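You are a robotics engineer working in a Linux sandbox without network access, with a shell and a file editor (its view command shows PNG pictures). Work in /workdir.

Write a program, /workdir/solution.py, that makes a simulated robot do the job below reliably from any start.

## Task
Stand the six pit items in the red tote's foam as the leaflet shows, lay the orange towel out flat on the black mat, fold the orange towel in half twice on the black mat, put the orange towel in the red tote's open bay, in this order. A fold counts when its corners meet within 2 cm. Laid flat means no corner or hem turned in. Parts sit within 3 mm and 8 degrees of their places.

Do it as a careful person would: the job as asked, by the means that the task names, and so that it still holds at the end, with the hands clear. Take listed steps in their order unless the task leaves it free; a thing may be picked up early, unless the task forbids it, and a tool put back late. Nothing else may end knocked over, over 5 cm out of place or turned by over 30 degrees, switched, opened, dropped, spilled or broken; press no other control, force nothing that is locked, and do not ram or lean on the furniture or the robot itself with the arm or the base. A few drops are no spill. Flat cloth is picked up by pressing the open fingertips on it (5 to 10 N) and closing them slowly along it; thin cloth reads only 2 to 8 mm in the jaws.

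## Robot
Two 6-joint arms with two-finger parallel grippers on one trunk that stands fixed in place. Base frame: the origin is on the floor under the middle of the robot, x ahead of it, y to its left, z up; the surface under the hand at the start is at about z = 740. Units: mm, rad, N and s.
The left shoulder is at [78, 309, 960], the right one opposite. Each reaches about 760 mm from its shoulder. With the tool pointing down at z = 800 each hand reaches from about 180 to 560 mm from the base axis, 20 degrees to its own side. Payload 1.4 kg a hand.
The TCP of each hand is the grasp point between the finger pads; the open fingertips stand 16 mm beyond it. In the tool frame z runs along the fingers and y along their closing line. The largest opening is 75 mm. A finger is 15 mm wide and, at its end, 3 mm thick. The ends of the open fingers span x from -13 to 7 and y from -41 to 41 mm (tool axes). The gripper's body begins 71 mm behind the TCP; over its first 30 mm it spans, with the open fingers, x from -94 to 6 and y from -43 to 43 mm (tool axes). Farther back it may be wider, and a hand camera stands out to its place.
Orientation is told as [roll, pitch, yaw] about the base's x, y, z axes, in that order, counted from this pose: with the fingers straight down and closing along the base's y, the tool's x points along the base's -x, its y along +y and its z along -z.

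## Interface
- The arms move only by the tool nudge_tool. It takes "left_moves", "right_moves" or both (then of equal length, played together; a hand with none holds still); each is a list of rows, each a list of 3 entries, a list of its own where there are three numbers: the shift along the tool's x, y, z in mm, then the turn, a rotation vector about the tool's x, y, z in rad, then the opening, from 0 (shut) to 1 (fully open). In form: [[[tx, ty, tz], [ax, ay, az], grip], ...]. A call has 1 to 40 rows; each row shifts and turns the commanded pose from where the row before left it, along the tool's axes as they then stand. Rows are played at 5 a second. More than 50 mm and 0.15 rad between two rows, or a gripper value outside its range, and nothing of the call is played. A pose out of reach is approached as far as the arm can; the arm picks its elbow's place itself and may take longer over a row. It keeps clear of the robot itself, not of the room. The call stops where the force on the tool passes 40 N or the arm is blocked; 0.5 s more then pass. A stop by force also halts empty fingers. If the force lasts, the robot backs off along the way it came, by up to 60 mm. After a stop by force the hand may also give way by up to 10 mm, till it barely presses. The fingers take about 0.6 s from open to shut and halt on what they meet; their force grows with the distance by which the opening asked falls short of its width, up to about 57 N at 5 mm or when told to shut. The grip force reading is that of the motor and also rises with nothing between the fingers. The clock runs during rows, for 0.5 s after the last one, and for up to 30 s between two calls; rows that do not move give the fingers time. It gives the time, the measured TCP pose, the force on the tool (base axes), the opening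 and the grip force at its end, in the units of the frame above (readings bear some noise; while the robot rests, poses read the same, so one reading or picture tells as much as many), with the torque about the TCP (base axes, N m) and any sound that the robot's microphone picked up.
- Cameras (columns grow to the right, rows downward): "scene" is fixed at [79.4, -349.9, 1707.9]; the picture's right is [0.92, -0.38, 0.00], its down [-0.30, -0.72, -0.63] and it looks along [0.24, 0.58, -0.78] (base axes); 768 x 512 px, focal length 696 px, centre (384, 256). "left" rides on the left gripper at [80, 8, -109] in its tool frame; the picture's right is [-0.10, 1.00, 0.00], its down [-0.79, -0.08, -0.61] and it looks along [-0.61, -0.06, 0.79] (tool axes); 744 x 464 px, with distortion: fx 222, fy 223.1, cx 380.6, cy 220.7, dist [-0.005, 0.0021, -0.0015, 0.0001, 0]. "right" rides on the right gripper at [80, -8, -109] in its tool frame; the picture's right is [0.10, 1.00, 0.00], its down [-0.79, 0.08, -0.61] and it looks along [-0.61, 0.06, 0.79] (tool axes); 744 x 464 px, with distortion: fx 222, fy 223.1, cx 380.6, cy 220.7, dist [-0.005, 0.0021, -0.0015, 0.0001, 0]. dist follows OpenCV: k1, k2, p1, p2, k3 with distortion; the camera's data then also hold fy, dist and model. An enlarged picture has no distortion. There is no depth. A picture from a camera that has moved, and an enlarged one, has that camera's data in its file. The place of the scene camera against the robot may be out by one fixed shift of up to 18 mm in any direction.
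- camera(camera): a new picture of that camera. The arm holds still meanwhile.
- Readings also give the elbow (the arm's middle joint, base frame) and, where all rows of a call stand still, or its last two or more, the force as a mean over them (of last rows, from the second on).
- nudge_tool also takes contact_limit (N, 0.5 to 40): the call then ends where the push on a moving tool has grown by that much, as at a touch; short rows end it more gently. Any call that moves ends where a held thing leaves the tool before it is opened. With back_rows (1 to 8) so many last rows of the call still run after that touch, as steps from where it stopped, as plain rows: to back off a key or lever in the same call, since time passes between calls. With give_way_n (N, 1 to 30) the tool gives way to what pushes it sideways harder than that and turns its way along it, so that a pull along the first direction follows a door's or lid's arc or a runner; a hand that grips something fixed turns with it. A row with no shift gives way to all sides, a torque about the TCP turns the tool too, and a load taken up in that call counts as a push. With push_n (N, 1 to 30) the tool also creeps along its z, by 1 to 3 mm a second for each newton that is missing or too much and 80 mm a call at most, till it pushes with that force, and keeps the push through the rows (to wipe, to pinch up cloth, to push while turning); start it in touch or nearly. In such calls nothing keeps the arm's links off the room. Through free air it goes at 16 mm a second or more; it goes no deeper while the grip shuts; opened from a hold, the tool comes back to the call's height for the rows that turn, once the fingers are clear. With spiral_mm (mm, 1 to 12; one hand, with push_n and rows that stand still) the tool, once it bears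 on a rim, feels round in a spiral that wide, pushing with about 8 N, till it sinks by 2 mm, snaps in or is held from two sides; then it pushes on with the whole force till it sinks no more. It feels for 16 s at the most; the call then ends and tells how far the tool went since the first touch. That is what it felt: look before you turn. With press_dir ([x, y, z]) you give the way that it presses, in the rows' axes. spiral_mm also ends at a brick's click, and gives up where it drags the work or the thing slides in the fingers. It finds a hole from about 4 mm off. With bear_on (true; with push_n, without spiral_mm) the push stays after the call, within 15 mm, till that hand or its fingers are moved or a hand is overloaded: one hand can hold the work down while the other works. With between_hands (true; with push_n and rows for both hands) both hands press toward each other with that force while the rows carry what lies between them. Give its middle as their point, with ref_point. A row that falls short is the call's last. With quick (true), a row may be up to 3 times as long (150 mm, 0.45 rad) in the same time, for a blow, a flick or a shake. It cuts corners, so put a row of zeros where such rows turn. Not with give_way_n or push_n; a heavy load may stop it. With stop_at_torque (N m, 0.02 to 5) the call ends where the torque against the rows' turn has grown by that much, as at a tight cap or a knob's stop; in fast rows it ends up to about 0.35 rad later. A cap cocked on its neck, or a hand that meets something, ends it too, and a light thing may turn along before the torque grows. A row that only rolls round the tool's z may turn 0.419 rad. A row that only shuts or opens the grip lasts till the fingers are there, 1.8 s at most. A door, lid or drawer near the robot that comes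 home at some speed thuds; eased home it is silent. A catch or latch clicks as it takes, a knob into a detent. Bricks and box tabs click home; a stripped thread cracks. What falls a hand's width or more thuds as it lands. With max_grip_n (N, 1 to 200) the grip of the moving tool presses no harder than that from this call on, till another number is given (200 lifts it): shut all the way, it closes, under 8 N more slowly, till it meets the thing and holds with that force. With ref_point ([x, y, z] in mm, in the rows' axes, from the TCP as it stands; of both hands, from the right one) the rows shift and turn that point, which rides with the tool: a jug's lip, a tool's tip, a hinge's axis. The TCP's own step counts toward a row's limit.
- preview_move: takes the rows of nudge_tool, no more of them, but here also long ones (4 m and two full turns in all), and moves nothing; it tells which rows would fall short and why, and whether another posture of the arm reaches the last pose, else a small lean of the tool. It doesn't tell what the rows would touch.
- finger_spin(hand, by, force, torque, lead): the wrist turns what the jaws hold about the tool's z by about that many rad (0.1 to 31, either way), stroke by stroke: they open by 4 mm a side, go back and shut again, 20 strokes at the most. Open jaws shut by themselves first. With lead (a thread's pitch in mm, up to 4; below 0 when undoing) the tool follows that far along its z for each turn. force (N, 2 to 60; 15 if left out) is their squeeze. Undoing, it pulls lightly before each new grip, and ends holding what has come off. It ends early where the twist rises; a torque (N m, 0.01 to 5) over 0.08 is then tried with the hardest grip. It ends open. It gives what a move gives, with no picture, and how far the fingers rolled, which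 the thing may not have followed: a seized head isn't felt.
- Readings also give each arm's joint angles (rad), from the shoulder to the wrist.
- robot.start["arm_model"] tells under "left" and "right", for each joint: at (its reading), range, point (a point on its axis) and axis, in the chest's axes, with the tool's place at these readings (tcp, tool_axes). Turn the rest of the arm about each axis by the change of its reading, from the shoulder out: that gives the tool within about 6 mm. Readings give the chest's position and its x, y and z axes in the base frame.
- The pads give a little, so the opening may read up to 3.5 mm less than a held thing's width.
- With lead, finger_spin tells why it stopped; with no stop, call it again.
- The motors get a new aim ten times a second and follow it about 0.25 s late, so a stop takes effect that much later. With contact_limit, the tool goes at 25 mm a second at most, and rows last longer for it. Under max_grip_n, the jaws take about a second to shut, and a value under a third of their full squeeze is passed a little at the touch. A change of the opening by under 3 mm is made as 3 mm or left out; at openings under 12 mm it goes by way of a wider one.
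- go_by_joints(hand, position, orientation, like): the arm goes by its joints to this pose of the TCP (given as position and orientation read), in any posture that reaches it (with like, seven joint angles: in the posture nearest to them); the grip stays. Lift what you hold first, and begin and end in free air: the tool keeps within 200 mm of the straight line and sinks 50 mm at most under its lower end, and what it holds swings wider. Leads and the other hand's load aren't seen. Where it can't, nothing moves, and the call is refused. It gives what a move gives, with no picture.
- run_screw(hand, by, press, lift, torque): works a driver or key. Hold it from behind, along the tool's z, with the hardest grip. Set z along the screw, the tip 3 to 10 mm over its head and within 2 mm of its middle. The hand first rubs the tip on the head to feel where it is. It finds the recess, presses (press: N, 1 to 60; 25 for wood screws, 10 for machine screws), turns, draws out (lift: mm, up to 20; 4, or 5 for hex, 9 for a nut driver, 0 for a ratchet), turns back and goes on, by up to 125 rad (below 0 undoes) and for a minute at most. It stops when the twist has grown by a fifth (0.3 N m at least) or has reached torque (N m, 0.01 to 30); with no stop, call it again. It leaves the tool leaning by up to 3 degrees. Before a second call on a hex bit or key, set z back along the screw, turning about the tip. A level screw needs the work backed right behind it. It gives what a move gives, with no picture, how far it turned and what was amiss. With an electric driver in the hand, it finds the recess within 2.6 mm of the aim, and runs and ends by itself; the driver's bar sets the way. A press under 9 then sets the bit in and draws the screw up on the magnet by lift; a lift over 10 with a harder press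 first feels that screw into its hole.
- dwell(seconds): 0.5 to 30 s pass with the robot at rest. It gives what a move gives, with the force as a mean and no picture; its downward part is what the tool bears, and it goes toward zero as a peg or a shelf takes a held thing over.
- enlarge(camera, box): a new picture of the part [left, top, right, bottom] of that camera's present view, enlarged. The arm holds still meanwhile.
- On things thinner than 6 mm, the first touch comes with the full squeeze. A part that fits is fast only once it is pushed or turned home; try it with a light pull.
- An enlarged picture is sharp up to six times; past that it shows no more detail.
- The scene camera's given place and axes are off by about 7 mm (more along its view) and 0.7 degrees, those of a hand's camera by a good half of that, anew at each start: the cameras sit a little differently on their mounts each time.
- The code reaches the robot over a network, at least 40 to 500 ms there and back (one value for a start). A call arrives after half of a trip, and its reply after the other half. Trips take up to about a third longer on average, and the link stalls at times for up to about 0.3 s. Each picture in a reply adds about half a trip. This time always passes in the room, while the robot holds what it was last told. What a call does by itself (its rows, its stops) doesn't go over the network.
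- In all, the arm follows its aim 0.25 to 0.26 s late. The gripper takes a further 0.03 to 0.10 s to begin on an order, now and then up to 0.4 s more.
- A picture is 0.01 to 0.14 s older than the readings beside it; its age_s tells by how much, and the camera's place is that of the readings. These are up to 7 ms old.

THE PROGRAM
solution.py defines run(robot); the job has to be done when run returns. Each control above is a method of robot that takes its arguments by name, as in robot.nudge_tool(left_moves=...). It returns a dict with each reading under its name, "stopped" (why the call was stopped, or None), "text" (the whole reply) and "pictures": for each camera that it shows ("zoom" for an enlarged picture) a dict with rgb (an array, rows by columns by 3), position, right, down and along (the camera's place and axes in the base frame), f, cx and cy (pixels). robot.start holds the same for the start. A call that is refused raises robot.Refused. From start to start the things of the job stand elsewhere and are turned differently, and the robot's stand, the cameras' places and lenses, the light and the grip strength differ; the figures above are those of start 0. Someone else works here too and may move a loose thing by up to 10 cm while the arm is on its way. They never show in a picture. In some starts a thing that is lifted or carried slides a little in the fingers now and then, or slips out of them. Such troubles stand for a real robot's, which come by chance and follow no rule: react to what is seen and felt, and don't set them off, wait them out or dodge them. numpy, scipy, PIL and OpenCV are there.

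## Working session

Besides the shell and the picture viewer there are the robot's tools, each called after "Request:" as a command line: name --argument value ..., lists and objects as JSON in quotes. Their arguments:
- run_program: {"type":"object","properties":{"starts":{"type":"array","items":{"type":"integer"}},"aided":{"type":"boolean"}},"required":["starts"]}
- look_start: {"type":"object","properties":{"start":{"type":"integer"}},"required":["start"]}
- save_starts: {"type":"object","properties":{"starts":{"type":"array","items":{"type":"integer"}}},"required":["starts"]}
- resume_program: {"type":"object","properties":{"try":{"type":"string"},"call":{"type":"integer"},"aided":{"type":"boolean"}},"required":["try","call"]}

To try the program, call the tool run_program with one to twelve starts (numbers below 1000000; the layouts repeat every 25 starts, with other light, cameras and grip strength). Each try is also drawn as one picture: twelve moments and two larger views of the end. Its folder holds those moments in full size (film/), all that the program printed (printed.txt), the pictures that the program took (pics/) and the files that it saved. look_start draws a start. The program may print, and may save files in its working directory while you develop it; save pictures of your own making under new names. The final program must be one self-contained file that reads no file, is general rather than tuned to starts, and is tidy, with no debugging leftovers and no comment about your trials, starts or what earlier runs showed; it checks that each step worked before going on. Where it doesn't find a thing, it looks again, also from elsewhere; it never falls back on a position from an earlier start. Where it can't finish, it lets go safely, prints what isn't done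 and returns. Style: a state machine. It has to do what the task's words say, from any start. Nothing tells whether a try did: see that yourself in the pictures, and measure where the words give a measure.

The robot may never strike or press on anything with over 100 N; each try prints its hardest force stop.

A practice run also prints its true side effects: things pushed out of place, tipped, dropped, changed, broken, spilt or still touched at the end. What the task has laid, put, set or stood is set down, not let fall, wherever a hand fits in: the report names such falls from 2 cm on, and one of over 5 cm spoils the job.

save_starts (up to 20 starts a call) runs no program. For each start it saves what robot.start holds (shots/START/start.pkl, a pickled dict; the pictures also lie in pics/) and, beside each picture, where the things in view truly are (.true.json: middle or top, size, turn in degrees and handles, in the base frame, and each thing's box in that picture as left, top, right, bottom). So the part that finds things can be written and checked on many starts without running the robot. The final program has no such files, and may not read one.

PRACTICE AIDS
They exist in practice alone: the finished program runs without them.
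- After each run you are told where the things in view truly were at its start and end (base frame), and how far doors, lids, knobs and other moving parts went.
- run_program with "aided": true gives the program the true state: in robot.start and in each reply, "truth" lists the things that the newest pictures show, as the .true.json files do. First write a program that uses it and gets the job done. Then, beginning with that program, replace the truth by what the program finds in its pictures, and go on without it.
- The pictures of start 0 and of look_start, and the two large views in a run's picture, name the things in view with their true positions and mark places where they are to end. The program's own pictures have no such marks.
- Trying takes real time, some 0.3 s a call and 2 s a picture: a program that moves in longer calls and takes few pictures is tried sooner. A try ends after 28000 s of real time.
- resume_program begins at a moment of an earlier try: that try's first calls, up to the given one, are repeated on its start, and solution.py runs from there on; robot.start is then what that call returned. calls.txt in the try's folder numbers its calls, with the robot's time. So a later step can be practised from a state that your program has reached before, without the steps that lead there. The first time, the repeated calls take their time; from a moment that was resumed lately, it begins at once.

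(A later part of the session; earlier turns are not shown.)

```bash
cd /workdir && cat src/45_cloth.py
```

```text
# ---------------------------------------------------------------- seeing and handling cloth

LONG_SIDE, SHORT_SIDE, LAYER = 400.0, 280.0, 6.0
NEAT_SIDES = (((272, 392), (296, 416)), ((118, 392), (150, 418)), ((122, 180), (152, 208)))
NEAT_CUT = [13, 20, 25]
DIAGONAL = np.hypot(LONG_SIDE, SHORT_SIDE)
TABLE_GRID = np.stack(np.meshgrid(np.arange(-194.0, 240), np.arange(-560.0, 330)), -1)
PINCH_OPENING = 52.0
HOLD_LEANS = np.radians(np.arange(-72, 73, 6))
FROM_TIPS = pose([0, 0, -FINGERTIP])
NO_POINTS = np.zeros((0, 3))


def bearing(angle):
    return np.stack([np.cos(angle), np.sin(angle)], -1)


def axes(toward):
    """The level directions along a heading and to the left of it."""
    return bearing(toward + np.array([0, np.pi / 2]))


def choices(*values):
    return [grid.ravel() for grid in np.meshgrid(*values)]


def off_mat(places):
    return length(np.maximum(abs(places[..., :2]) - MAT_HALF, 0))


@dataclass
class Corner:
    """A corner of the towel's outline; blunt is how far the cloth stays short of where its sides would meet."""
    place: np.ndarray
    inward: float
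    angle: float
    blunt: float

    @property
    def doubt(self):
        """How unlike one of the towel's own corners this one looks."""
        return max(self.blunt - 3, 0) / 2 + 4 * abs(self.angle - np.pi / 2)

    def pinch_middles(self, closings):
        """For each closing direction, a place where one fingertip is well on the cloth and the other on its hem."""
        normals = bearing(self.inward + (np.pi - self.angle) / 2 * np.array([1, -1]))
        deeper = bearing(closings) @ normals.T
        deeper *= np.where(deeper.sum(-1, keepdims=True) < 0, -1, 1)
        depths = 11 + np.maximum(11 * deeper, -PINCH_OPENING / 2 * deeper)
        return self.place + depths @ np.linalg.inv(normals).T + max(self.blunt - 4, 0) * bearing(self.inward)


def carve(pictures, points):
    """Which points are orange in all the pictures that show them, and how many pictures show each."""
    orange, views = np.ones(points.shape[:-1], bool), np.zeros(points.shape[:-1], int)
    for picture in pictures:
        pixels = picture.project(points)
        is_orange = picture.sample(picture.orange, pixels) > 0.5
        shown = picture.within(pixels) & (is_orange | (picture.sample(picture.covered, pixels) == 0))
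        orange &= is_orange | ~shown
        views += shown
    return orange & (views > 0), views


class Spread:
    """What the towel covers of the table, if it is so many layers thick."""

    def __init__(self, pictures, layers=1):
        self.pictures, self.layers = pictures, layers
        orange, views = carve(pictures, at_height(TABLE_GRID, np.array([1, LAYER * layers - 1])[:, None, None]))
        orange, views = orange.all(0), views.min(0)
        cloth = cv2.morphologyEx(np.uint8(orange), cv2.MORPH_CLOSE, np.ones((5, 5)))
        contours = cv2.findContours(cloth, cv2.RETR_EXTERNAL, cv2.CHAIN_APPROX_NONE)[0]
        contour = max(contours, key=cv2.contourArea, default=np.zeros((1, 1, 2), np.int32))
        self.area = cv2.contourArea(contour)
        if self.area < 2000:
            raise StepFailed("the towel is not in sight")
        cells = gaussian_filter1d(np.float64(contour[:, 0]), 1.5, axis=0, mode="wrap")
        way = np.cumsum(length(cells - np.roll(cells, 1, 0)))
        cells = np.column_stack([np.interp(np.arange(way[0], way[-1]), way, axis) for axis in cells.T])
        unseen = np.pad(np.uint8(views == 0)[1:-1, 1:-1], 1, constant_values=1)
        self.open_ended = cv2.dilate(unseen, np.ones((7, 7)))[tuple(np.int32(cells.round()).T[::-1])] > 0
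        self.rim = cells + TABLE_GRID[0, 0]
        self.corners = self.find_corners()

    def find_corners(self):
        def along(mm):
            return np.roll(self.rim, -mm, 0)

        sides = np.stack([heading(along(26) - along(8)), heading(along(-26) - along(-8))], 1)
        angles = (sides[:, 0] - sides[:, 1]) % (2 * np.pi)
        sharpness = -((heading(along(16) - self.rim) - heading(along(-16) - self.rim)) % (2 * np.pi))
        unsure = maximum_filter1d(np.uint8(self.open_ended), 41, mode="wrap")
        peaks = (sharpness == maximum_filter1d(sharpness, 33, mode="wrap")) & (angles < 2.3) & (unsure == 0)
        corners = []
        for i in np.nonzero(peaks)[0]:
            angle, inward = max(angles[i], 0.8), sides[i, 1] + angles[i] / 2
            normals = bearing(inward + (np.pi - angle) / 2 * np.array([-1, 1]))
            place = np.linalg.solve(normals, np.sum(normals * [along(10)[i], along(-10)[i]], 1))
            corners.append(Corner(place, inward, angle, length(self.rim - place).min()))
        return corners

    def box(self, toward):
        """Middle, heading and sides of the tightest rectangle, told along the side that is nearest to a heading."""
        middle, sides, angle = cv2.minAreaRect(np.float32(self.rim))
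        quarters = round((toward - np.radians(angle)) / (np.pi / 2))
        return np.array(middle), np.radians(angle) + quarters * np.pi / 2, np.roll(sides, quarters)

    def box_corner(self, toward, ahead, left):
        middle, toward, sides = self.box(toward)
        return middle + sides / 2 * [ahead, left] @ axes(toward)

    def is_neat(self, folds):
        """Whether this is the full rectangle of a towel that is flat, or truly folded so many times."""
        sides = self.box(0.0)[2]
        least, most = NEAT_SIDES[folds]
        cut = [length(self.rim - self.box_corner(0.0, *end)).min() for end in itertools.product((-1, 1), repeat=2)]
        return (least <= np.sort(sides)).all() and (np.sort(sides) <= most).all() and max(cut) < NEAT_CUT[folds]

    def confirmed_by(self, picture):
        """The outline as one more picture trims it, if that shows the towel still in its place."""
        trimmed = Spread(self.pictures + [picture], self.layers)
        if np.sum(length(self.rim[:, None] - trimmed.rim[::5]).min(1) > 8 + 4 * self.layers) > 80:
            raise StepFailed("the towel has been moved")
        return trimmed

    def best_corner(self, cost, limit=NEVER):
        corner = min(self.corners, key=cost, default=None)
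        if corner is None or cost(corner) >= limit:
            raise StepFailed("the towel shows no corner where one is needed")
        return corner

    def corner_near(self, place, within):
        return self.best_corner(lambda corner: length(corner.place - place), within)


class ClothHands:
    """The rig's hands at work on the towel."""

    def __init__(self, rig):
        self.rig = rig
        self.skew = dict.fromkeys(HANDS, 0.0)
        self.holds = {}

    def tips(self, hand):
        return (self.rig.tool(hand) @ inverse(FROM_TIPS))[:3, 3]

    def strain(self, hand, points):
        """How near to the limits of the arm's reach these places of its fingertips are."""
        distance = length((points - self.rig.root(hand))[..., :2])
        easy = np.interp(points[..., 2], (0, 150, 300, 500), (570, 650, 680, 630))
        return (np.maximum(distance - easy, 0) / 45) ** 3 + (np.maximum(210 - distance, 0) / 30) ** 2

    def view(self, hand, place, distance):
        rig = self.rig
        rig.go(hand, rig.viewpoint(hand, at_height(place, 0.0), distance, gaze=0.2), opening=0)
        return rig.look(hand)

    def survey(self, place, layers=1):
        """The whole outline of the towel, which lies free; looks again where a part of it is hidden."""
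        rig, pictures = self.rig, []
        hand = rig.nearest_hand(at_height(place, 0.0))
        rig.rest(OTHER[hand])
        for distance in (420, 340, 300):
            pictures.append(self.view(hand, place, distance / layers ** 0.35))
            spread = Spread(pictures, layers)
            if spread.open_ended.sum() < 12:
                break
            place = spread.rim[gaussian_filter1d(np.float32(spread.open_ended), 25, mode="wrap").argmax()]
        rig.blocks["towel"] = Heap(cv2.convexHull(np.float32(spread.rim))[:, 0], 40.0)
        return spread

    def pinch_pose(self, hand, spot, closing=None, insist=2):
        """The best tool pose for pinching a corner or a place, closing along the given heading if it can, and its cost."""
        azimuth, lean = choices(np.radians(np.arange(0, 360, 10)) + (closing or 0), np.radians(np.arange(-18, 50, 6)))
        middles = spot.pinch_middles(azimuth + np.pi / 2) if isinstance(spot, Corner) else spot
        tools = pose(at_height(middles, 0.0), tool_turn(azimuth, lean)) @ FROM_TIPS
        costs = self.rig.pose_costs(hand, shifted(tools, 8 * UP), PINCH_OPENING, spare=("towel",))
        if closing is not None:
            costs += insist * abs(np.cos(azimuth - closing))
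        return tools[costs.argmin()], costs.min()

    def hover(self, hand, tool, opening=PINCH_OPENING):
        """Goes above a pose, more upright and nodding, so that the camera sees the mat past the fingers."""
        nod = turn_about(0, 0.65 * tool[2, 1]) @ turn_about(1, -max(0.35 + np.arcsin(tool[2, 0]), 0))
        above = shifted(tool, at_height(-70 * abs(tool[2, 1]) * tool[:2, 2], 95.0))
        self.rig.go(hand, above @ pose(np.zeros(3), nod), opening=opening)

    def pinch(self, hand, corner, closing=None):
        """Looks closely at a corner, presses both fingertips on it and closes them."""
        rig = self.rig
        for _ in range(3):
            tool, cost = self.pinch_pose(hand, corner, closing)
            if cost >= NEVER:
                raise StepFailed(f"the {hand} hand does not reach the towel's corner")
            self.hover(hand, tool)
            spread = Spread([rig.look(hand)])
            if length(spread.rim - corner.place).min() < corner.blunt + 10:
                corner = next((near for near in spread.corners if length(near.place - corner.place) < 20), corner)
                break
            corner = spread.corner_near(corner.place, 120)
        middle = corner.pinch_middles(heading(tool[:3, 1]))
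        self.pinch_at({hand: pose(at_height(middle, 0.0), tool[:3, :3]) @ FROM_TIPS})

    def pinch_edge(self, corners):
        """Pinches a corner with each hand, and notes how the closing lines lie to the edge between them."""
        along = heading(corners["left"].place - corners["right"].place)
        for hand in sorted(HANDS, key=lambda hand: -length(corners[hand].place - self.rig.root(hand)[:2])):
            self.pinch(hand, corners[hand], along)
            self.skew[hand] = heading(self.rig.tool(hand)[:3, 1]) - along

    def touch(self, hand, tool, opening, back=0.0):
        """Lowers the open fingers till they meet something at a pose, or so far back from it."""
        rig = self.rig
        rig.move(hand, shifted(tool, back + 40 * UP), opening=opening)
        rig.look(hand)
        rig.settle(hand, shifted(tool, back + 22 * UP), within=1.5, tries=3)
        rig.lower(hand, shifted(tool, back - 3 * UP))

    def pinch_at(self, tools):
        """Presses the open fingertips of one hand or both on the cloth, closes them and lifts the pleat a little."""
        rig = self.rig
        for hand, tool in tools.items():
            self.touch(hand, tool, PINCH_OPENING)
        down = unit(sum(-rig.tool(hand)[2, :3] for hand in tools))
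        for _ in range(4):
            shares = np.r_[1, np.linspace(1, 0, 2 + int(max(map(rig.width, tools)) / 5))]
            sinking = -0.2 * np.arange(1, len(shares) + 1)[:, None] * UP
            if not rig.play({hand: shifted(rig.aim[hand], sinking) for hand in tools},
                            {hand: shares * rig.width(hand) * (rig.width(hand) > 12) for hand in tools},
                            push_n=8, press_dir=down.tolist(), max_grip_n=200):
                break
        rig.play({hand: between(rig.aim[hand], shifted(rig.aim[hand], 45 * UP), 15) for hand in tools})
        for hand in tools:
            rig.load[hand] = NO_POINTS
            rig.hang_free(hand)
        self.check_holds()

    def holding_poses(self, hand, tips, toward, tilt, opening=0):
        """Tool poses that close along a heading and point toward it by a tilt, and their costs: one for either way
        round of the hand and each sideways lean. Once the fingers are shut, the tilt gives way to reach and room."""
        rig = self.rig
        stray, yaw = choices([0] if opening else np.radians(np.arange(-70, 71, 7)), np.radians([-24, -12, 0, 12, 24]))
        turns = tool_turn(np.array([[-np.pi / 2], [np.pi / 2]]), HOLD_LEANS)[:, :, None]
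        tools = pose(tips, turn_about(2, toward + yaw) @ turn_about(1, -tilt - stray) @ turns) @ FROM_TIPS
        q, margin = rig.solve(hand, tools)
        costs = (2 * stray ** 2 + 8 * yaw ** 2 + 0.05 * abs(q[..., 5])
                 + 60 * np.maximum(0.08 - margin, 0) + 2 * np.maximum(0.25 - margin, 0))
        few = costs.argsort().argsort() < 12
        points, radii = rig.body(hand, q[few], opening + 5)
        room = np.minimum(rig.distance(points, ("towel", "table")) - 6, points[..., 2] + 100 * (radii < 1) - 4) - radii
        costs[few] += 0.3 * np.maximum(-room.min(-1), 0)
        best = *np.indices(costs.shape[:2]), np.where(few, costs, np.inf).argmin(-1)
        return tools[best], costs[best] + 0.2 * HOLD_LEANS ** 2

    def choose_hold(self, hand, marks, opening=PINCH_OPENING):
        """The pose for taking hold at the first mark that least twists the cloth on the way through the others,
        and its cost. A mark is a place of the fingertips, a heading and a tilt."""
        tools, costs = self.holding_poses(hand, *marks[0], opening)
        twist = 4 * (HOLD_LEANS[:, None] - HOLD_LEANS) ** 2
        for mark in marks[1:]:
            costs += (self.holding_poses(hand, *mark)[1][:, None] + twist).min(-1)
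        side, lean = np.unravel_index(costs.argmin(), costs.shape)
        self.holds[hand] = side, twist[lean]
        return tools[side, lean], costs[side, lean]

    def steer(self, ways, speed=15):
        """Takes the holding fingertips through marks; tells the last tool poses."""
        rig, aims, last = self.rig, {hand: [] for hand in ways}, {}
        for hand, marks in ways.items():
            side, twist = self.holds[hand]
            for mark in marks:
                tools, costs = self.holding_poses(hand, *mark)
                last[hand] = tools[side, np.argmin(costs[side] + twist)]
                aims[hand].append(rig.calibration.reading_for(hand, last[hand]))
        rig.pass_through(aims, speed)
        self.check_holds()
        return last

    def slip_off(self, hands, toward, steps):
        """Lets go in steps, each a distance toward a heading, a rise and an opening."""
        rig = self.rig
        ahead, rise, openings = np.transpose(steps)
        shifts = at_height(ahead[:, None] * bearing(toward), rise) @ rig.calibration.base[:3, :3]
        rig.play({hand: shifted(rig.aim[hand], shifts) for hand in hands}, dict.fromkeys(hands, openings))
        rig.load.update(dict.fromkeys(hands))

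    def check_holds(self):
        for hand in HANDS:
            if self.rig.load[hand] is not None and not self.rig.holds(hand):
                raise StepFailed(f"the {hand} hand does not hold the towel")

    def sweep_poses(self, hand, points, rolls):
        """Tool poses that take the fingertips along the points, leaning as reach and room ask."""
        rig, leans = self.rig, np.radians(np.arange(-24, 103, 6))
        azimuth = heading(points - rig.root(hand))
        tools = pose(points[:, None], tool_turn(azimuth[:, None], leans, rolls[:, None])) @ FROM_TIPS
        q, margin = rig.solve(hand, tools)
        costs = (30 * np.maximum(0.12 - margin, 0) + 4 * np.maximum(0.3 - margin, 0) + 0.2 * leans ** 2
                 + 0.2 * np.maximum(5 - rig.clearance(hand, q, ("towel",), 5), 0))
        total, sources = 100 * (leans - np.pi + rig.joints(hand)[1:4].sum()) ** 2, []
        for cost in costs:
            onward = total + 15 * (leans[:, None] - leans) ** 2
            total = onward.min(1) + cost
            sources.append(onward.argmin(1))
        picks = list(itertools.accumulate(sources[:0:-1], lambda pick, source: source[pick], initial=total.argmin()))
        return pose(points, tool_turn(azimuth, gaussian_filter1d(leans[picks[::-1]], 0.7, mode="nearest"), rolls)) @ FROM_TIPS

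    def sweep(self, ways, along=None, speed=35):
        """Takes the holding fingertips through marks, while the held edge turns to a heading, if one is given."""
        rig, aims = self.rig, {}
        for hand, marks in ways.items():
            marks = np.vstack([self.tips(hand), marks])
            points = np.linspace(marks[:-1], marks[1:], 11, axis=1)[:, 1:].reshape(-1, 3)
            share = np.minimum(np.arange(1, len(points) + 1) / 10, 1)
            roll = -SIDE[hand] * rig.joints(hand)[5]
            rolls = np.full(len(points), roll)
            if along is not None:
                rolls = heading(points - rig.root(hand)) - along - self.skew[hand] - np.pi / 2
                rolls = np.clip(rolls - np.pi * np.round((rolls[0] - roll) / np.pi), -1.85, 1.85)
            tools = self.sweep_poses(hand, points, roll + share * (rolls - roll))
            rest = to_rotvec(rig.tool(hand)[:3, :3] @ tools[0, :3, :3].T)
            tools = pose(points, from_rotvec((1 - share)[:, None] * rest) @ tools[:, :3, :3]) @ FROM_TIPS
            q = solve_joints(hand, np.array([rig.calibration.reading_for(hand, tool) for tool in tools]))[0]
            aims[hand] = link_frames(hand, np.clip(q, JOINT_LOW + 0.02, JOINT_HIGH - 0.02))[6]
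        rig.pass_through(aims, speed, slack=80)
        self.check_holds()

    def span(self):
        return length(self.tips("left") - self.tips("right"))

    def stretch(self, middle, along):
        """Holds the towel up between both hands and draws it taut; tells the fingertips' distance."""
        wanted = self.span() - 70
        while wanted < DIAGONAL and self.span() > wanted - 28:
            wanted += 40 if self.span() > wanted - 18 else 22
            self.sweep({hand: [middle + at_height(SIDE[hand] * wanted / 2 * bearing(along), 0.0)] for hand in HANDS}, along)
        return self.span()

    def release(self, *hands):
        """Opens the fingers slowly and lifts them off the cloth."""
        rig = self.rig
        rig.play({hand: [shifted(rig.aim[hand], z * UP) for z in (0.3, 0.6, 0.9, 1.2, 12, 30)] for hand in hands},
                 dict.fromkeys(hands, (12, 24, 36, 48, 48, 48)))
        rig.load.update(dict.fromkeys(hands))
        self.sweep({hand: [self.tips(hand) + 70 * UP] for hand in hands})
```

```bash
cd /workdir && cat src/50_towel.py src/55_folding.py src/90_main.py
```

```text
# ---------------------------------------------------------------- laying the towel flat

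HEM = 30.0


@dataclass
class Edge:
    """A line on the table, or many: its middle, and the heading across it that leads away from the robot."""
    middle: np.ndarray
    away: float

    def __getitem__(self, index):
        return Edge(self.middle[index], self.away[index])

    @property
    def along(self):
        """Heading from the right hand's end to the left one's."""
        return self.away + np.pi / 2

    def mark(self, hand, span, ahead=0.0, z=0.0):
        beside = SIDE[hand] * span / 2 * bearing(self.along)
        return at_height(self.middle + beside + np.asarray(ahead)[..., None] * bearing(self.away), z)

    def marks(self, span, *steps):
        """Each hand's marks for steps given as distance beyond the line, and height."""
        return {hand: np.array([self.mark(hand, span, *step) for step in steps]) for hand in HANDS}


class Spreader:
    """States that lay the towel flat, in rounds. Wherever it is held, its corners hang lowest, and they lie open
    once it is drawn over the mat. Taken by two neighbouring corners, it is laid out toward the robot."""

    def __init__(self, rig, then):
        self.rig, self.cloth, self.then = rig, ClothHands(rig), then
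        self.edge = self.width = self.depth = self.spread = self.pair = None
        self.rounds = 0
        self.done = False

    def burden(self, ways, outline):
        """How hard it is for the hands to go these ways, and how far an outline lies off the mat."""
        return sum(self.cloth.strain(hand, ways[hand]).max(0) + (off_mat(outline[hand]).max(0) / 12) ** 2 for hand in HANDS)

    def begin(self):
        """Chooses which edge of the flat towel faces the robot, and where."""
        plans = []
        middles = np.column_stack(choices(np.arange(-50.0, 1, 5), np.arange(-40.0, 41, 5)))
        for away, width, depth in ((0.0, LONG_SIDE, SHORT_SIDE), (np.pi / 2, SHORT_SIDE, LONG_SIDE)):
            edges = Edge(middles - depth / 2 * bearing(away), np.full(len(middles), away))
            costs = length(middles) / 30 + depth / 200 + self.burden(
                edges.marks(width - 2 * HEM, (HEM, 0), (depth + 25, depth)), edges.marks(width, (0, 0), (depth, 0)))
            plans.append((costs.min(), edges[costs.argmin()], width, depth))
        _, self.edge, self.width, self.depth = min(plans, key=lambda plan: plan[0])
        return self.inspect

    def inspect(self):
        self.spread = self.cloth.survey(np.zeros(2))
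        self.done = self.spread.is_neat(0)
        if self.done or self.rounds >= 14:
            return self.then if self.done else None
        self.rounds += 1
        self.pair = self.best_pair()
        return self.trail if self.pair is None else self.take_edge

    def best_pair(self):
        """A corner for each hand, most like the ends of the wanted edge; None where the hands cannot take two."""
        rig, options = self.rig, {hand: [] for hand in HANDS}
        chance = np.random.default_rng(self.rounds)
        for hand, corner in itertools.product(HANDS, self.spread.corners):
            tool, cost = self.cloth.pinch_pose(hand, corner)
            options[hand].append((corner, rig.solve(hand, tool)[0],
                                  cost + corner.doubt + chance.uniform(0, max(self.rounds - 4, 0))))
        best, least = None, NEVER
        for (left, left_q, left_cost), (right, right_q, right_cost) in itertools.product(*options.values()):
            line = left.place - right.place
            cost = (left_cost + right_cost + abs(length(line) - self.width) / 40
                    + 2 * wrap(heading(line) - self.edge.along) ** 2)
            if cost < least and length(line) > 220 and rig.arms_apart("left", left_q, right_q) > 50:
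                best, least = {"left": left, "right": right}, cost
        return best

    def trail(self):
        """One hand lifts the towel and draws it out toward the other hand."""
        rig, cloth = self.rig, self.cloth
        hand = rig.nearest_hand(at_height(self.spread.rim.mean(0), 0.0))
        cloth.pinch(hand, self.spread.best_corner(lambda corner: cloth.pinch_pose(hand, corner)[1] + corner.doubt))
        places = np.column_stack(choices(np.linspace(-120, 110, 9), np.linspace(-190, 200, 14)))
        start, end = (places[index] for index in choices(*[np.arange(len(places))] * 2))
        costs = (cloth.strain(hand, at_height(start, 0.0)) + ((400 - length(end - start)) / 60) ** 2
                 + sum(cloth.strain(each, at_height(end, 0.0)) for each in HANDS)
                 + wrap(heading(end - start) - heading(rig.root(OTHER[hand]) - rig.root(hand))) ** 2)
        start, end = start[costs.argmin()], end[costs.argmin()]
        cloth.sweep({hand: [at_height((cloth.tips(hand)[:2] + start) / 2, 300.0), at_height(start, 450.0)]})
        cloth.sweep({hand: [at_height(start + share * (end - start), z)
                            for share, z in ((0.3, 350), (0.6, 250), (0.85, 140), (1, 35))]}, speed=25)
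        cloth.release(hand)
        return self.inspect

    def take_edge(self):
        cloth = self.cloth
        cloth.pinch_edge(self.pair)
        left, right = self.pair.values()
        beyond = Edge(left.place, heading(left.place - right.place) - np.pi / 2)
        clean = max(left.doubt, right.doubt) < 2.5 and ((self.spread.rim - left.place) @ bearing(beyond.away)).min() > -35
        span = cloth.stretch(np.array([-40, 0, 410.0]), heading(self.rig.root("left") - self.rig.root("right")))
        return self.lay_out if clean and abs(span + 100 - self.width) < 35 else self.draw_out

    def draw_out(self):
        """Draws the towel away from the robot, so that the corners that hang lowest lie in reach."""
        cloth, span = self.cloth, self.cloth.span() - 10
        depth = np.interp(span, (200, 290, 390), (LONG_SIDE, SHORT_SIDE, 240))
        x, y, away, drawn = choices(np.arange(-160.0, 41, 10), np.arange(-220.0, 101, 10), np.radians(np.arange(0, 91, 15)),
                                    (depth - HEM) * np.array([0.55, 0.7, 0.85, 1]))

        def steps(drawn):
            return (-25, depth + 25), (-25, depth - 5), (drawn, depth - drawn), (drawn, 25)

        edges = Edge(np.column_stack([x, y]), away)
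        best = np.argmin(self.burden(edges.marks(span, (0, 0), *steps(drawn)), edges.marks(span + 110, (-10, 0), (drawn, 0)))
                         - drawn / 100 + length(edges.middle - self.edge.middle) / 200)
        self.lay_down(edges[best], span, steps(drawn[best]))
        return self.inspect

    def lay_out(self):
        depth = self.depth
        self.lay_down(self.edge, self.cloth.span() - 10, ((depth + 25, depth + 25), (depth + 25, depth - 5), (HEM, 20)))
        return self.inspect

    def lay_down(self, edge, span, steps):
        self.cloth.sweep(edge.marks(span, steps[0]), edge.along, speed=22)
        self.rig.call("dwell", seconds=1.0)
        self.cloth.sweep(edge.marks(span, *steps[1:]), edge.along, speed=18)
        self.cloth.release(*HANDS)

    def recover(self):
        """Lowers what the hands hold onto the mat."""
        rig, cloth = self.rig, self.cloth
        holders = [hand for hand in HANDS if rig.holds(hand)]
        for hand in set(HANDS) - set(holders):
            rig.let_go(hand)
        if holders:
            cloth.sweep({hand: [at_height(np.clip(cloth.tips(hand)[:2], 70 - MAT_HALF, MAT_HALF - 70), z)
                                for z in (cloth.tips(hand)[2], 45.0)] for hand in holders})
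            cloth.release(*holders)
        rig.blocks.pop("towel", None)
        return self.inspect
# ---------------------------------------------------------------- folding the towel and stowing it

HEM_PINCH = np.array([22.0, 45.0])
HEM_LANDING = np.array([-42.0, 45.0])
ARC = [(15, 50, 0), (60, 110, 0), (130, 145, -0.2), (200, 125, -0.4)]
LAND = [(90, 30, 55), (25, 0, 33)]
DRAPE = ((0, 165), (-20, 110), (-50, 90), (-80, 72), (-120, 62))
DRAPE_TILT = 0.75
ROLL_OUT = ((1, 0, 12), (3, 0, 24), (6, 0, 36), (12, 0, 45), (22, 2, 45), (32, 10, 45), (35, 30, 45), (30, 65, 45))
BACK_OUT = ((3, 3, 18), (6, 6, 26), (9, 9, 34), (12, 12, 42), (0, 14, 42), (-12, 22, 42), (-20, 50, 42), (-20, 80, 42))
RIDGE_OPENING, RIDGE_TILT, SCOOP_TILT = 55.0, 0.78, 1.05
K = [1, 1.5]


class Folder:
    """States that fold the flat towel twice and put it in the bay. For the first fold it is lifted by its middle line
    and laid on its side. For the second, one end is pinched against a finger that stands on the mat, and carried over.
    The outer layer then falls short, till the package has hung from its ridge for a moment."""

    def __init__(self, rig):
        self.rig, self.cloth = rig, ClothHands(rig)
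        self.spreader = Spreader(rig, self.take_middle)
        self.begin = self.spreader.begin
        self.spread = self.place = self.toward = self.line = self.hand = self.mate = None
        self.folds = 0
        self.done = False

    def undone(self):
        steps = ["lay the towel flat", "fold the towel", "fold the towel again", "put the towel in the bay"]
        return steps[self.spreader.done + self.folds + self.done:]

    @property
    def layers(self):
        return 2 ** self.folds

    def check_unmoved(self, hand):
        self.spread = self.spread.confirmed_by(self.rig.look(hand))

    def take_middle(self):
        cloth, tools = self.cloth, {}
        self.spread, self.folds = self.spreader.spread, 0
        self.place, self.toward, _ = self.spread.box(0.0)
        self.line = min((Edge(np.array([x, -15.0]), 0.0) for x in (-30, 10, 50, 90)),
                        key=lambda line: sum(cloth.choose_hold(hand, self.drape_way(hand, line)[::2])[1] for hand in HANDS))
        for hand in HANDS:
            tools[hand] = cloth.choose_hold(hand, self.drape_way(hand, self.line)[::2])[0]
            cloth.hover(hand, tools[hand])
            self.check_unmoved(hand)
        cloth.pinch_at(tools)
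        return self.drape

    def drape_way(self, hand, line):
        """Marks from the towel's middle up till it hangs over a line, then back and down."""
        span, middle = LONG_SIDE - 2 * HEM, Edge(self.place, self.toward)
        return ([(middle.mark(hand, span, 0, z), middle.away, tilt) for z, tilt in ((0, 0), (110, DRAPE_TILT / 3))]
                + [(line.mark(hand, span, *step), line.away, DRAPE_TILT) for step in DRAPE])

    def drape(self):
        for part in (slice(1, 3), slice(3, None)):
            self.cloth.steer({hand: self.drape_way(hand, self.line)[part] for hand in HANDS}, speed=12)
        self.cloth.release(*HANDS)
        self.place, self.folds = self.line.middle - 55 * bearing(self.line.away), 1
        return self.check_folds

    def check_folds(self):
        """A fold whose corners do not meet has a larger outline than it should."""
        self.spread = self.cloth.survey(self.place, self.layers)
        self.place, self.toward, _ = self.spread.box(np.pi / 2)
        if not self.spread.is_neat(self.folds):
            self.folds = 0
            raise StepFailed("the corners of the fold do not meet")
        return self.take_ridge if self.folds == 2 else self.take_end

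    def choose_hand(self, marks, opening):
        """The hand for which the way through the marks is easier, and its first pose; the other one is put to rest."""
        holds = {hand: self.cloth.choose_hold(hand, marks, opening) for hand in HANDS}
        self.hand = min(HANDS, key=lambda hand: holds[hand][1])
        self.rig.rest(OTHER[self.hand])
        return self.hand, holds[self.hand][0]

    def seen_corner(self, place, within):
        return Spread([self.rig.look(self.hand)], self.layers).corner_near(place, within).place

    def take_end(self):
        cloth = self.cloth
        corner, self.mate = (self.spread.corner_near(self.spread.box_corner(self.toward, end, -1), 40).place for end in (-1, 1))
        tips, landing = at_height([corner, self.mate] + np.array([HEM_PINCH, HEM_LANDING]) @ axes(self.toward), 0.0)
        hand, tool = self.choose_hand([(tips, self.toward, 0.175), (landing + 35 * UP, self.toward, -0.44)], PINCH_OPENING)
        cloth.hover(hand, tool)
        cloth.pinch_at({hand: shifted(tool, at_height(self.seen_corner(corner, 25) - corner, 0.0))})
        return self.carry_over

    def carry_over(self):
        """Brings the held end down on the other one, which is looked at anew on the way, and lets it roll out."""
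        rig, cloth, hand = self.rig, self.cloth, self.hand
        cloth.steer({hand: [(at_height(cloth.tips(hand)[:2] + ahead * bearing(self.toward), z), self.toward, tilt)
                            for ahead, z, tilt in ARC]})
        for within, short, z in LAND:
            self.mate = self.seen_corner(self.mate, within)
            tips = at_height(self.mate + (HEM_LANDING - [short, 0]) @ axes(self.toward), z)
            tools = cloth.steer({hand: [(tips, self.toward, -0.44)]}, speed=12)
        rig.settle(hand, tools[hand], within=2, tries=2)
        cloth.slip_off([hand], self.toward, ROLL_OUT)
        self.place, self.folds = self.mate + [-95, 65] @ axes(self.toward), 2
        return self.check_folds

    def way_to_bay(self):
        """Marks that draw the package by its ridge over the rim and to the far end of the bay."""
        bay = self.rig.calibration.tote @ flat_pose(*BAY_MIDDLE, np.pi / 2)
        places = carry(bay, np.array([(240, 0, 40), (180, 0, 62), (60, 0, 62), (-30, 0, 50), (-72, 0, 30), (-72, 0, 16)]))
        return [(place, heading(bay[:3, 0]), RIDGE_TILT) for place in places]

    def ridge_mark(self):
        """Where the open fingertips are when the lower one lies under the bulge of the second fold."""
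        ahead, beside = axes(self.toward) @ (self.spread.rim - self.place).T
        ridge = np.percentile(ahead[abs(beside) < 25], 25)
        ahead, z = RIDGE_OPENING / 2 * bearing(SCOOP_TILT) + [ridge, 0]
        return at_height(self.place + ahead * bearing(self.toward), z), self.toward, SCOOP_TILT

    def take_ridge(self):
        """Slides one finger along the mat up to the ridge and closes the other down on it."""
        rig, cloth = self.rig, self.cloth
        hand, tool = self.choose_hand([self.ridge_mark(), *self.way_to_bay()[1::2]], RIDGE_OPENING)
        back = at_height(-22 * bearing(self.toward), 0.0)
        cloth.hover(hand, tool, RIDGE_OPENING)
        self.check_unmoved(hand)
        tool = pose(self.ridge_mark()[0], tool[:3, :3]) @ FROM_TIPS
        cloth.touch(hand, tool, RIDGE_OPENING, back)
        rig.shift(hand, -K[1] * back, speed=6)
        openings = np.linspace(RIDGE_OPENING, 0, 10)[[*range(1, 10), -1, -1]]
        to_lower_finger = -np.sign(tool[2, 1]) * tool[:3, 1] @ rig.calibration.base[:3, :3]
        rig.play({hand: shifted(rig.aim[hand], (RIDGE_OPENING - openings)[:, None] / 2 * K[0] * to_lower_finger)}, {hand: openings})
        rig.load[hand] = NO_POINTS
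        rig.shift(hand, back + 40 * UP, speed=12)
        rig.hang_free(hand)
        cloth.check_holds()
        return self.draw_into_bay

    def draw_into_bay(self):
        self.cloth.steer({self.hand: self.way_to_bay()[:2]})
        self.rig.look(self.hand)
        marks = self.way_to_bay()
        self.cloth.steer({self.hand: marks[2:]})
        tips, toward, _ = marks[-1]
        self.cloth.slip_off([self.hand], toward, BACK_OUT)
        self.place = tips[:2] + 75 * bearing(toward)
        return self.check_bay

    def check_bay(self):
        rig = self.rig
        rig.blocks.pop("towel", None)
        self.spread = self.cloth.survey(self.place, self.layers)
        rim = carry(inverse(rig.calibration.tote), at_height(self.spread.rim, 0.0))[:, :2]
        if (abs(rim - BAY_MIDDLE) > BAY_HALF + 5).any():
            raise StepFailed("the towel is not all in the bay")
        self.done = True
        return None

    def recover(self):
        state = self.spreader.recover()
        return self.check_folds if self.folds else state
# ---------------------------------------------------------------- the state machine

class Settler:
    """States that find the mat and the tote and calibrate the hands' cameras."""

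    def __init__(self, rig):
        self.rig = rig
        self.done = False

    def undone(self):
        return [] if self.done else ["find the mat and the tote"]

    def begin(self):
        rig = self.rig
        if not rig.calibrate([rig.snapshot(camera) for camera in ("scene",) + HANDS]):
            raise StepFailed("no picture shows the mat and the tote")
        return self.look_at_fingers

    def look_at_fingers(self):
        rig = self.rig
        for hand in HANDS:
            tips = np.vstack([finger_points(rig.width(hand), side)[:24] for side in (1, -1)])
            rig.calibration.see_fingers(rig.look(hand, carry(rig.tool(hand), tips)), rig.width(hand))
        self.done = True
        return None

    def recover(self):
        """Raises the hands a little, for another view."""
        rig = self.rig
        rig.play({hand: between(rig.aim[hand], shifted(rig.aim[hand], 40 * UP), 20) for hand in HANDS})
        return self.begin


def run_states(machine, patience):
    """Steps through a machine's states; after a failed step it goes on with the machine's recovery."""
    state = machine.begin
    while state is not None and patience > 0:
        try:
            state = state()
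        except StepFailed as failure:
            print(f"Setback: {failure}.")
            state, patience = machine.recover, patience - 1


def free_hands(rig):
    for hand in HANDS if rig.calibration is not None else ():
        try:
            rig.let_go(hand)
        except StepFailed as failure:
            print(f"Setback: {failure}.")


def run(robot):
    rig = Rig(robot)
    machines = [(Settler(rig), 4), (Packer(rig), 30), (Folder(rig), 20)]
    for machine, patience in machines:
        run_states(machine, patience)
        if machine.undone():
            free_hands(rig)
            break
    undone = [step for machine, _ in machines for step in machine.undone()]
    print("Not done: " + "; ".join(undone) + "." if undone else "The pit kit is packed.")
```

```bash
cd /workdir && cat src/25_station.py
```

```text
# ---------------------------------------------------------------- the mat, the tote and the calibration

MAT_HALF = np.array([165.0, 230.0])
MAT_CORNERS = at_height(np.array([(1, 1), (-1, 1), (-1, -1), (1, -1)]) * MAT_HALF, 0.0)
MAT_LINE_HALF = np.array([157.15, 222.0])
MAT_HEIGHT = 742.0
TOTE_HALF = np.array([150.0, 130.0])
TOTE_BESIDE_MAT = np.array([-10.0, -390.0])
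RIM_TOP, FOAM_TOP, POCKET_FLOOR, BAY_FLOOR = 26.0, 24.0, 12.0, 2.0
BAY_MIDDLE, BAY_HALF = np.array([46.5, 0.0]), np.array([100.0, 127.0])
FOAM_MIDDLE, FOAM_HALF = np.array([-102.0, 0.0]), np.array([45.0, 126.8])
POCKET_GAP = 0.7
# Middle in the tote's frame, then the radius or the half sides of what belongs there.
POCKETS = {"pink grease pot": ((-78, -60), (14,)), "purple step gauge": ((-78, 35), (7, 40)),
           "blue cleaner bottle": ((-120, 42), (10.5,)), "yellow oil bottle": ((-120, 92), (13,)),
           "green battery tin": ((-120, -78), (16, 28)), "clear wheel tube": ((-120, -12), (16,))}
RED_LINE, TOTE_RIM, FOAM_EDGE, POCKET_RIM, POCKET_FOOT = range(5)


def ring(count):
    angles = np.arange(count) * 2 * np.pi / count
    return np.column_stack([np.cos(angles), np.sin(angles)])


def outline(half, spacing, inset=0.0):
    """Points and outward normals round a circle (one half size) or a rectangle (two)."""
    if len(half) == 1:
        normals = ring(int(2 * np.pi * half[0] / spacing))
        return normals * half[0], normals
    points, normals = [], []
    for normal in ring(4).round():
        along = normal[::-1]
        end = abs(along @ half) - inset
        for t in np.linspace(-end, end, max(2, int(2 * end / spacing))):
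            points.append(normal * half + t * along)
            normals.append(normal)
    return np.array(points), np.array(normals)


def station_model(filled):
    """Edge points, their outward normals and kinds; all but the red line are in the tote's frame."""
    parts = [(RED_LINE, (0, 0), 0.1, outline(MAT_LINE_HALF, 9, 8)),
             (TOTE_RIM, (0, 0), RIM_TOP, outline(TOTE_HALF, 12, 14)),
             (FOAM_EDGE, FOAM_MIDDLE, FOAM_TOP + 0.8, outline(FOAM_HALF, 9, 10))]
    for name, (middle, half) in POCKETS.items():
        if name not in filled:
            edge = outline(np.add(half, POCKET_GAP), 4.5, 4)
            parts += [(POCKET_RIM, middle, FOAM_TOP, edge), (POCKET_FOOT, middle, POCKET_FLOOR, edge)]
    return (np.vstack([at_height(edge[0] + middle, z) for _, middle, z, edge in parts]),
            np.vstack([at_height(edge[1], 0.0) for *_, edge in parts]),
            np.concatenate([np.full(len(edge[0]), kind) for kind, *_, edge in parts]))


def station_edges(picture, tote, model, change):
    """The station's edges as the camera, moved by change[:6], sees them with the tote moved by the rest."""
    def placed(d, points, kinds):
        return np.where((kinds == RED_LINE)[:, None], points, carry(flat_pose(*(tote + d[6:])), points))

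    local, outward, kinds = model
    frame = twisted(picture.frame, change)
    points = placed(change, local, kinds)
    outward = placed(change, local + outward, kinds) - points
    normals, scale = image_normals(lambda p: picture.project(p, frame), points, np.cross(UP, outward), outward)
    view = frame[:3, 3] - points
    facing = np.sum(view * outward, 1) / view[:, 2]
    seen = picture.shows(picture.project(points, frame)) & (scale > 0.12)
    seen &= (kinds != TOTE_RIM) | (facing < 0)
    seen &= (kinds != POCKET_RIM) | (facing > 0.02)
    seen &= (kinds != POCKET_FOOT) | ((facing * scale < -0.35) & (length(view[:, :2]) < 0.7 * view[:, 2]))
    local, kinds, scale = local[seen], kinds[seen], scale[seen]

    def respond(pixels, directions, steps):
        red = picture.profiles(picture.red, pixels, directions, steps)
        grey = picture.profiles(picture.grey, pixels, directions, steps)
        strength = rise(np.where((kinds >= POCKET_RIM)[:, None], grey, red))
        strength[kinds == TOTE_RIM] *= -1
        widths = np.where(kinds == RED_LINE, np.clip(np.rint(scale * 4), 2, 24), 0)
        for width in set(widths) - {0}:
            strength[widths == width] = -2.5 * width ** 2 * gaussian_filter1d(red[widths == width], width, order=2)
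        return strength

    return [Edges(lambda d: picture.project(placed(d, local, kinds), twisted(picture.frame, d)),
                  normals[seen], respond, np.maximum(1.0, scale * np.where(kinds == FOAM_EDGE, 0.9, 0.45)))]


def finger_edges(picture, mount, opening, change):
    """The straight edges of both fingers, as seen from the camera's mount moved by change."""
    lines = np.array([[(6.5, 2.3, 8.3), (6.5, 6.1, -13)], [(6.5, 7.3, -17), (6.5, 17.0, -40)],
                      [(2, 0, 16), (-5, 0, 16)], [(-7.8, 0, 14.65), (-27.8, 0, -7.25)]])
    share = np.linspace(0, 1, 12)[:, None, None]
    points = (lines[:, 0] + share * (lines[:, 1] - lines[:, 0])).reshape(-1, 3) + [0, opening / 2, 0]
    tangents = np.tile(unit(lines[:, 1] - lines[:, 0]), (len(share), 1))
    points, tangents = (np.vstack([rows, rows * [1, -1, 1]]) for rows in (points, tangents))
    frame = twisted(mount, change)
    seen = picture.within(picture.project(points, frame))
    normals, _ = image_normals(lambda p: picture.project(p, frame), points[seen], tangents[seen], UP)
    return [Edges(lambda d: picture.project(points[seen], twisted(mount, d)), normals,
                  lambda *where: any_step(picture, *where), max(1.0, picture.focal[0] / 500))]


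def station_guesses(picture):
    """Likely poses (x, y, yaw) of the mat in the base frame, from where the picture is red."""
    cell, half = 8.0, 72
    x, y = np.meshgrid(np.arange(-450, 1400, cell), np.arange(-1200, 1200, cell), indexing="ij")
    pixels = picture.project(np.stack([x, y, np.full_like(x, MAT_HEIGHT + 8)], -1), picture.stated)
    inside = picture.within(pixels)
    area = np.float32(picture.red > 18 + 0.15 * picture.grey)
    line = cv2.morphologyEx(cv2.GaussianBlur(picture.red, (0, 0), 0.8), cv2.MORPH_TOPHAT, np.ones((9, 9)))
    line = cv2.dilate(np.float32((line > 16) & (picture.red > 0)), np.ones((5, 5)))
    area, line = (np.float32(picture.sample(image, pixels) * inside) for image in (area, line))
    line = cv2.GaussianBlur(line, (0, 0), 1.5)
    grid = (np.moveaxis(np.indices((2 * half + 1,) * 2), 0, -1) - half) * cell
    found = []
    for yaw in np.radians(np.arange(-100, 100, 4)):
        local = grid @ turn_about(2, yaw)[:2, :2]
        off_line = (abs(local) - MAT_LINE_HALF).max(-1)
        off_bay = (abs(local - TOTE_BESIDE_MAT - BAY_MIDDLE) - BAY_HALF).max(-1)
        score = 0
        for image, on, off in ((line, abs(off_line) < 6, abs(abs(off_line) - 35) < 6),
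                               (area, off_bay < 0, abs(off_bay - 35) < 20)):
            score = score + cv2.matchTemplate(image, np.float32(on / on.sum() - off / off.sum()), cv2.TM_CCORR)
        i, j = np.unravel_index(score.argmax(), score.shape)
        found.append((score[i, j], x[i + half, 0], y[0, j + half], yaw))
    return [guess[1:] for guess in sorted(found, reverse=True)[:3]]


class Calibration:
    """Kalman filter over the robot's stand, the tote's place, the cameras' mounts and the arms' errors."""

    JOINT_AXES = (2, 1, 1, 1, 0, 2)
    LINK_MASSES = (0, 1.5, 1.0, 0.5, 0.4, 0.7)
    PLAY = np.r_[[0.002] * 3, [0.004] * 3, [0.5] * 3]

    def __init__(self, mat, gaze=UP):
        links = [np.r_[np.where(np.arange(3) == axis, 0.025, 0.004), [1.2] * 3] for axis in self.JOINT_AXES]
        doubts = {"stand": [0.002, 0.002, 0.06, 25, 25, 3], "tote": [6, 6, 0.02], "scene": [0.009] * 3 + [12] * 3}
        for hand in HANDS:
            doubts[hand, "links"] = np.r_[np.concatenate(links), [0.004] * 6, [0.004] * 6]
            doubts[hand, "play"] = self.PLAY
            doubts[hand, "mount"] = [0.005] * 3 + [3.0] * 3
        ends = np.cumsum([len(doubt) for doubt in doubts.values()])
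        self.part = {name: slice(end - len(doubt), end) for (name, doubt), end in zip(doubts.items(), ends)}
        self.cov = np.diag(np.concatenate(list(doubts.values())) ** 2)
        self.mean = np.zeros(len(self.cov))
        self.mean[self.part["tote"]] = [*TOTE_BESIDE_MAT, 0]
        self.first_stand = inverse(flat_pose(*mat, MAT_HEIGHT))
        self.last_seen = {hand: np.zeros(6) for hand in HANDS}
        self.gaze = gaze
        self.settled = False

    def __getitem__(self, name):
        return self.mean[self.part[name]]

    @property
    def base(self):
        """The base frame's pose in the world."""
        return twisted(np.eye(4), self["stand"]) @ self.first_stand

    @property
    def tote(self):
        return flat_pose(*self["tote"])

    def mount(self, hand):
        return twisted(camera_mount(hand), self[hand, "mount"])

    def error_slopes(self, hand, q):
        """How the link errors (offsets, sag, backlash) and the passing play twist the tool, in base axes."""
        frames = link_frames(hand, q)
        places = np.array([frame[:3, 3] for frame in frames])
        middles = (places[:-1] + places[1:]) / 2
        links, joints, loads = [], [], []
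        for i, (frame, axis) in enumerate(zip(frames, self.JOINT_AXES)):
            turn = frame[:3, :3]
            links.append(np.block([[turn, np.zeros((3, 3))], [np.cross(turn.T, places[6] - places[i]).T, turn]]))
            joints.append(links[-1][:, axis])
            loads.append(np.cross(self.LINK_MASSES[i:] @ (middles[i:] - places[i]), UP) @ turn[:, axis] / 100)
        joints, loads = np.array(joints).T, np.array(loads)
        return (np.hstack(links + [joints * loads, joints * np.tanh(loads / 0.15)]),
                np.hstack([joints, np.eye(6)[:, 3:]]))

    def play_left(self, hand, q):
        return np.exp(-length(q - self.last_seen[hand]) / 1.5 - 0.03)

    def error(self, hand, q):
        links, play = self.error_slopes(hand, q)
        return links @ self[hand, "links"] + play @ self[hand, "play"] * self.play_left(hand, q) / np.exp(-0.03)

    def true_pose(self, hand, read, q):
        return self.base @ twisted(read, self.error(hand, q))

    def reading_for(self, hand, tool):
        """What the arm reads when its tool truly is at this world pose."""
        wanted = read = inverse(self.base) @ tool
        for _ in range(2):
            read = twisted(wanted, -self.error(hand, solve_joints(hand, read)[0]))
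        return read

    def slope(self, name):
        return np.eye(len(self.mean))[self.part[name]]

    def absorb(self, slope, fit):
        prior = slope @ self.cov @ slope.T
        gain = np.linalg.solve(prior, slope @ self.cov).T
        self.mean += gain @ fit.change
        self.cov -= gain @ (prior - fit.cov) @ gain.T
        self.cov = (self.cov + self.cov.T) / 2

    def loosen(self, name, doubt):
        self.cov[self.part[name], self.part[name]] += np.diag(np.square(doubt))

    def move_tote(self, place):
        self.mean[self.part["tote"]] = place
        self.loosen("tote", [6, 6, 0.04])

    def see_fingers(self, picture, opening):
        slope = self.slope((picture.camera, "mount"))
        mount = self.mount(picture.camera)
        fit = fit_edges(lambda d: finger_edges(picture, mount, opening, d), slope @ self.cov @ slope.T)
        if fit.share > 0.7:
            self.absorb(slope, fit)
        return fit.share > 0.7

    def camera_frame(self, picture, read, q):
        """The camera's world pose, and the slope of its twist against the filter's state."""
        def lever(turn, origin):
            return np.block([[turn, np.zeros((3, 3))], [np.cross(turn.T, frame[:3, 3] - origin).T, turn]])

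        name, base = picture.camera, self.base
        if name == "scene":
            frame = base @ twisted(picture.stated, self["scene"])
            slope = lever(base[:3, :3], frame[:3, 3]) @ self.slope("scene")
        else:
            tool = self.true_pose(name, read, q)
            frame = tool @ self.mount(name)
            links, play = self.error_slopes(name, q)
            slope = (lever(base[:3, :3], tool[:3, 3])
                     @ (links @ self.slope((name, "links")) + play @ self.slope((name, "play")))
                     + lever(tool[:3, :3], frame[:3, 3]) @ self.slope((name, "mount")))
        return frame, slope + lever(np.eye(3), self["stand"][3:]) @ self.slope("stand")

    def see_station(self, picture, read=None, q=None, filled=()):
        """Matches the mat and the tote in the picture, learns from it and sets the picture's pose."""
        if picture.camera != "scene":
            kept, part = self.play_left(picture.camera, q), self.part[picture.camera, "play"]
            self.mean[part] *= kept
            self.cov[part] *= kept
            self.cov[:, part] *= kept
            self.loosen((picture.camera, "play"), self.PLAY * np.sqrt(1 - kept ** 2))
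            self.last_seen[picture.camera] = q
        else:
            self.loosen("scene", np.repeat([0.002, 1.5], 3) * (1 + 8 * length(picture.stated[:3, 2] - self.gaze)))
            self.gaze = picture.stated[:3, 2]
        picture.frame, slope = self.camera_frame(picture, read, q)
        slope = np.vstack([slope, self.slope("tote")])
        model = station_model(filled)

        def match(tote, doubt):
            cov = slope @ self.cov @ slope.T + np.diag(np.r_[np.zeros(6), doubt] ** 2)
            return fit_edges(lambda d: station_edges(picture, tote, model, d), cov)

        fit = match(self["tote"], np.zeros(3))
        if self.settled and fit.share < 0.7:
            moved = self["tote"] + match(self["tote"], [40, 40, 0.15]).change[6:]
            second = match(moved, [6, 6, 0.04])
            if second.share > 0.75 and second.matched > max(60, fit.matched + 30):
                self.move_tote(moved)
                fit = second
        surprise = fit.change @ np.linalg.solve(slope @ self.cov @ slope.T, fit.change)
        picture.locked = fit.matched >= np.clip(3 * surprise, 25, 60) and fit.share > 0.45
        picture.merit = fit.matched * fit.share
        if picture.locked:
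            self.absorb(slope, fit)
            picture.frame = twisted(picture.frame, fit.change)
        return fit


def find_mat(pictures):
    """The mat's rough pose in the base frame, from the best match of the station in any of the pictures."""
    best, most = None, 50
    for picture in pictures:
        for guess in station_guesses(picture):
            calibration = Calibration(guess)
            picture.frame = calibration.base @ picture.stated
            doubt = np.r_[[0.025 if picture.camera == "scene" else 0.05] * 3, [12] * 3, 8, 8, 0.02]
            model = station_model(())
            fit = fit_edges(lambda d: station_edges(picture, calibration["tote"], model, d), np.diag(doubt ** 2))
            merit = fit.matched * fit.share * (2 if picture.camera == "scene" else 1)
            if merit > most:
                best, most = guess, merit
    return best
```

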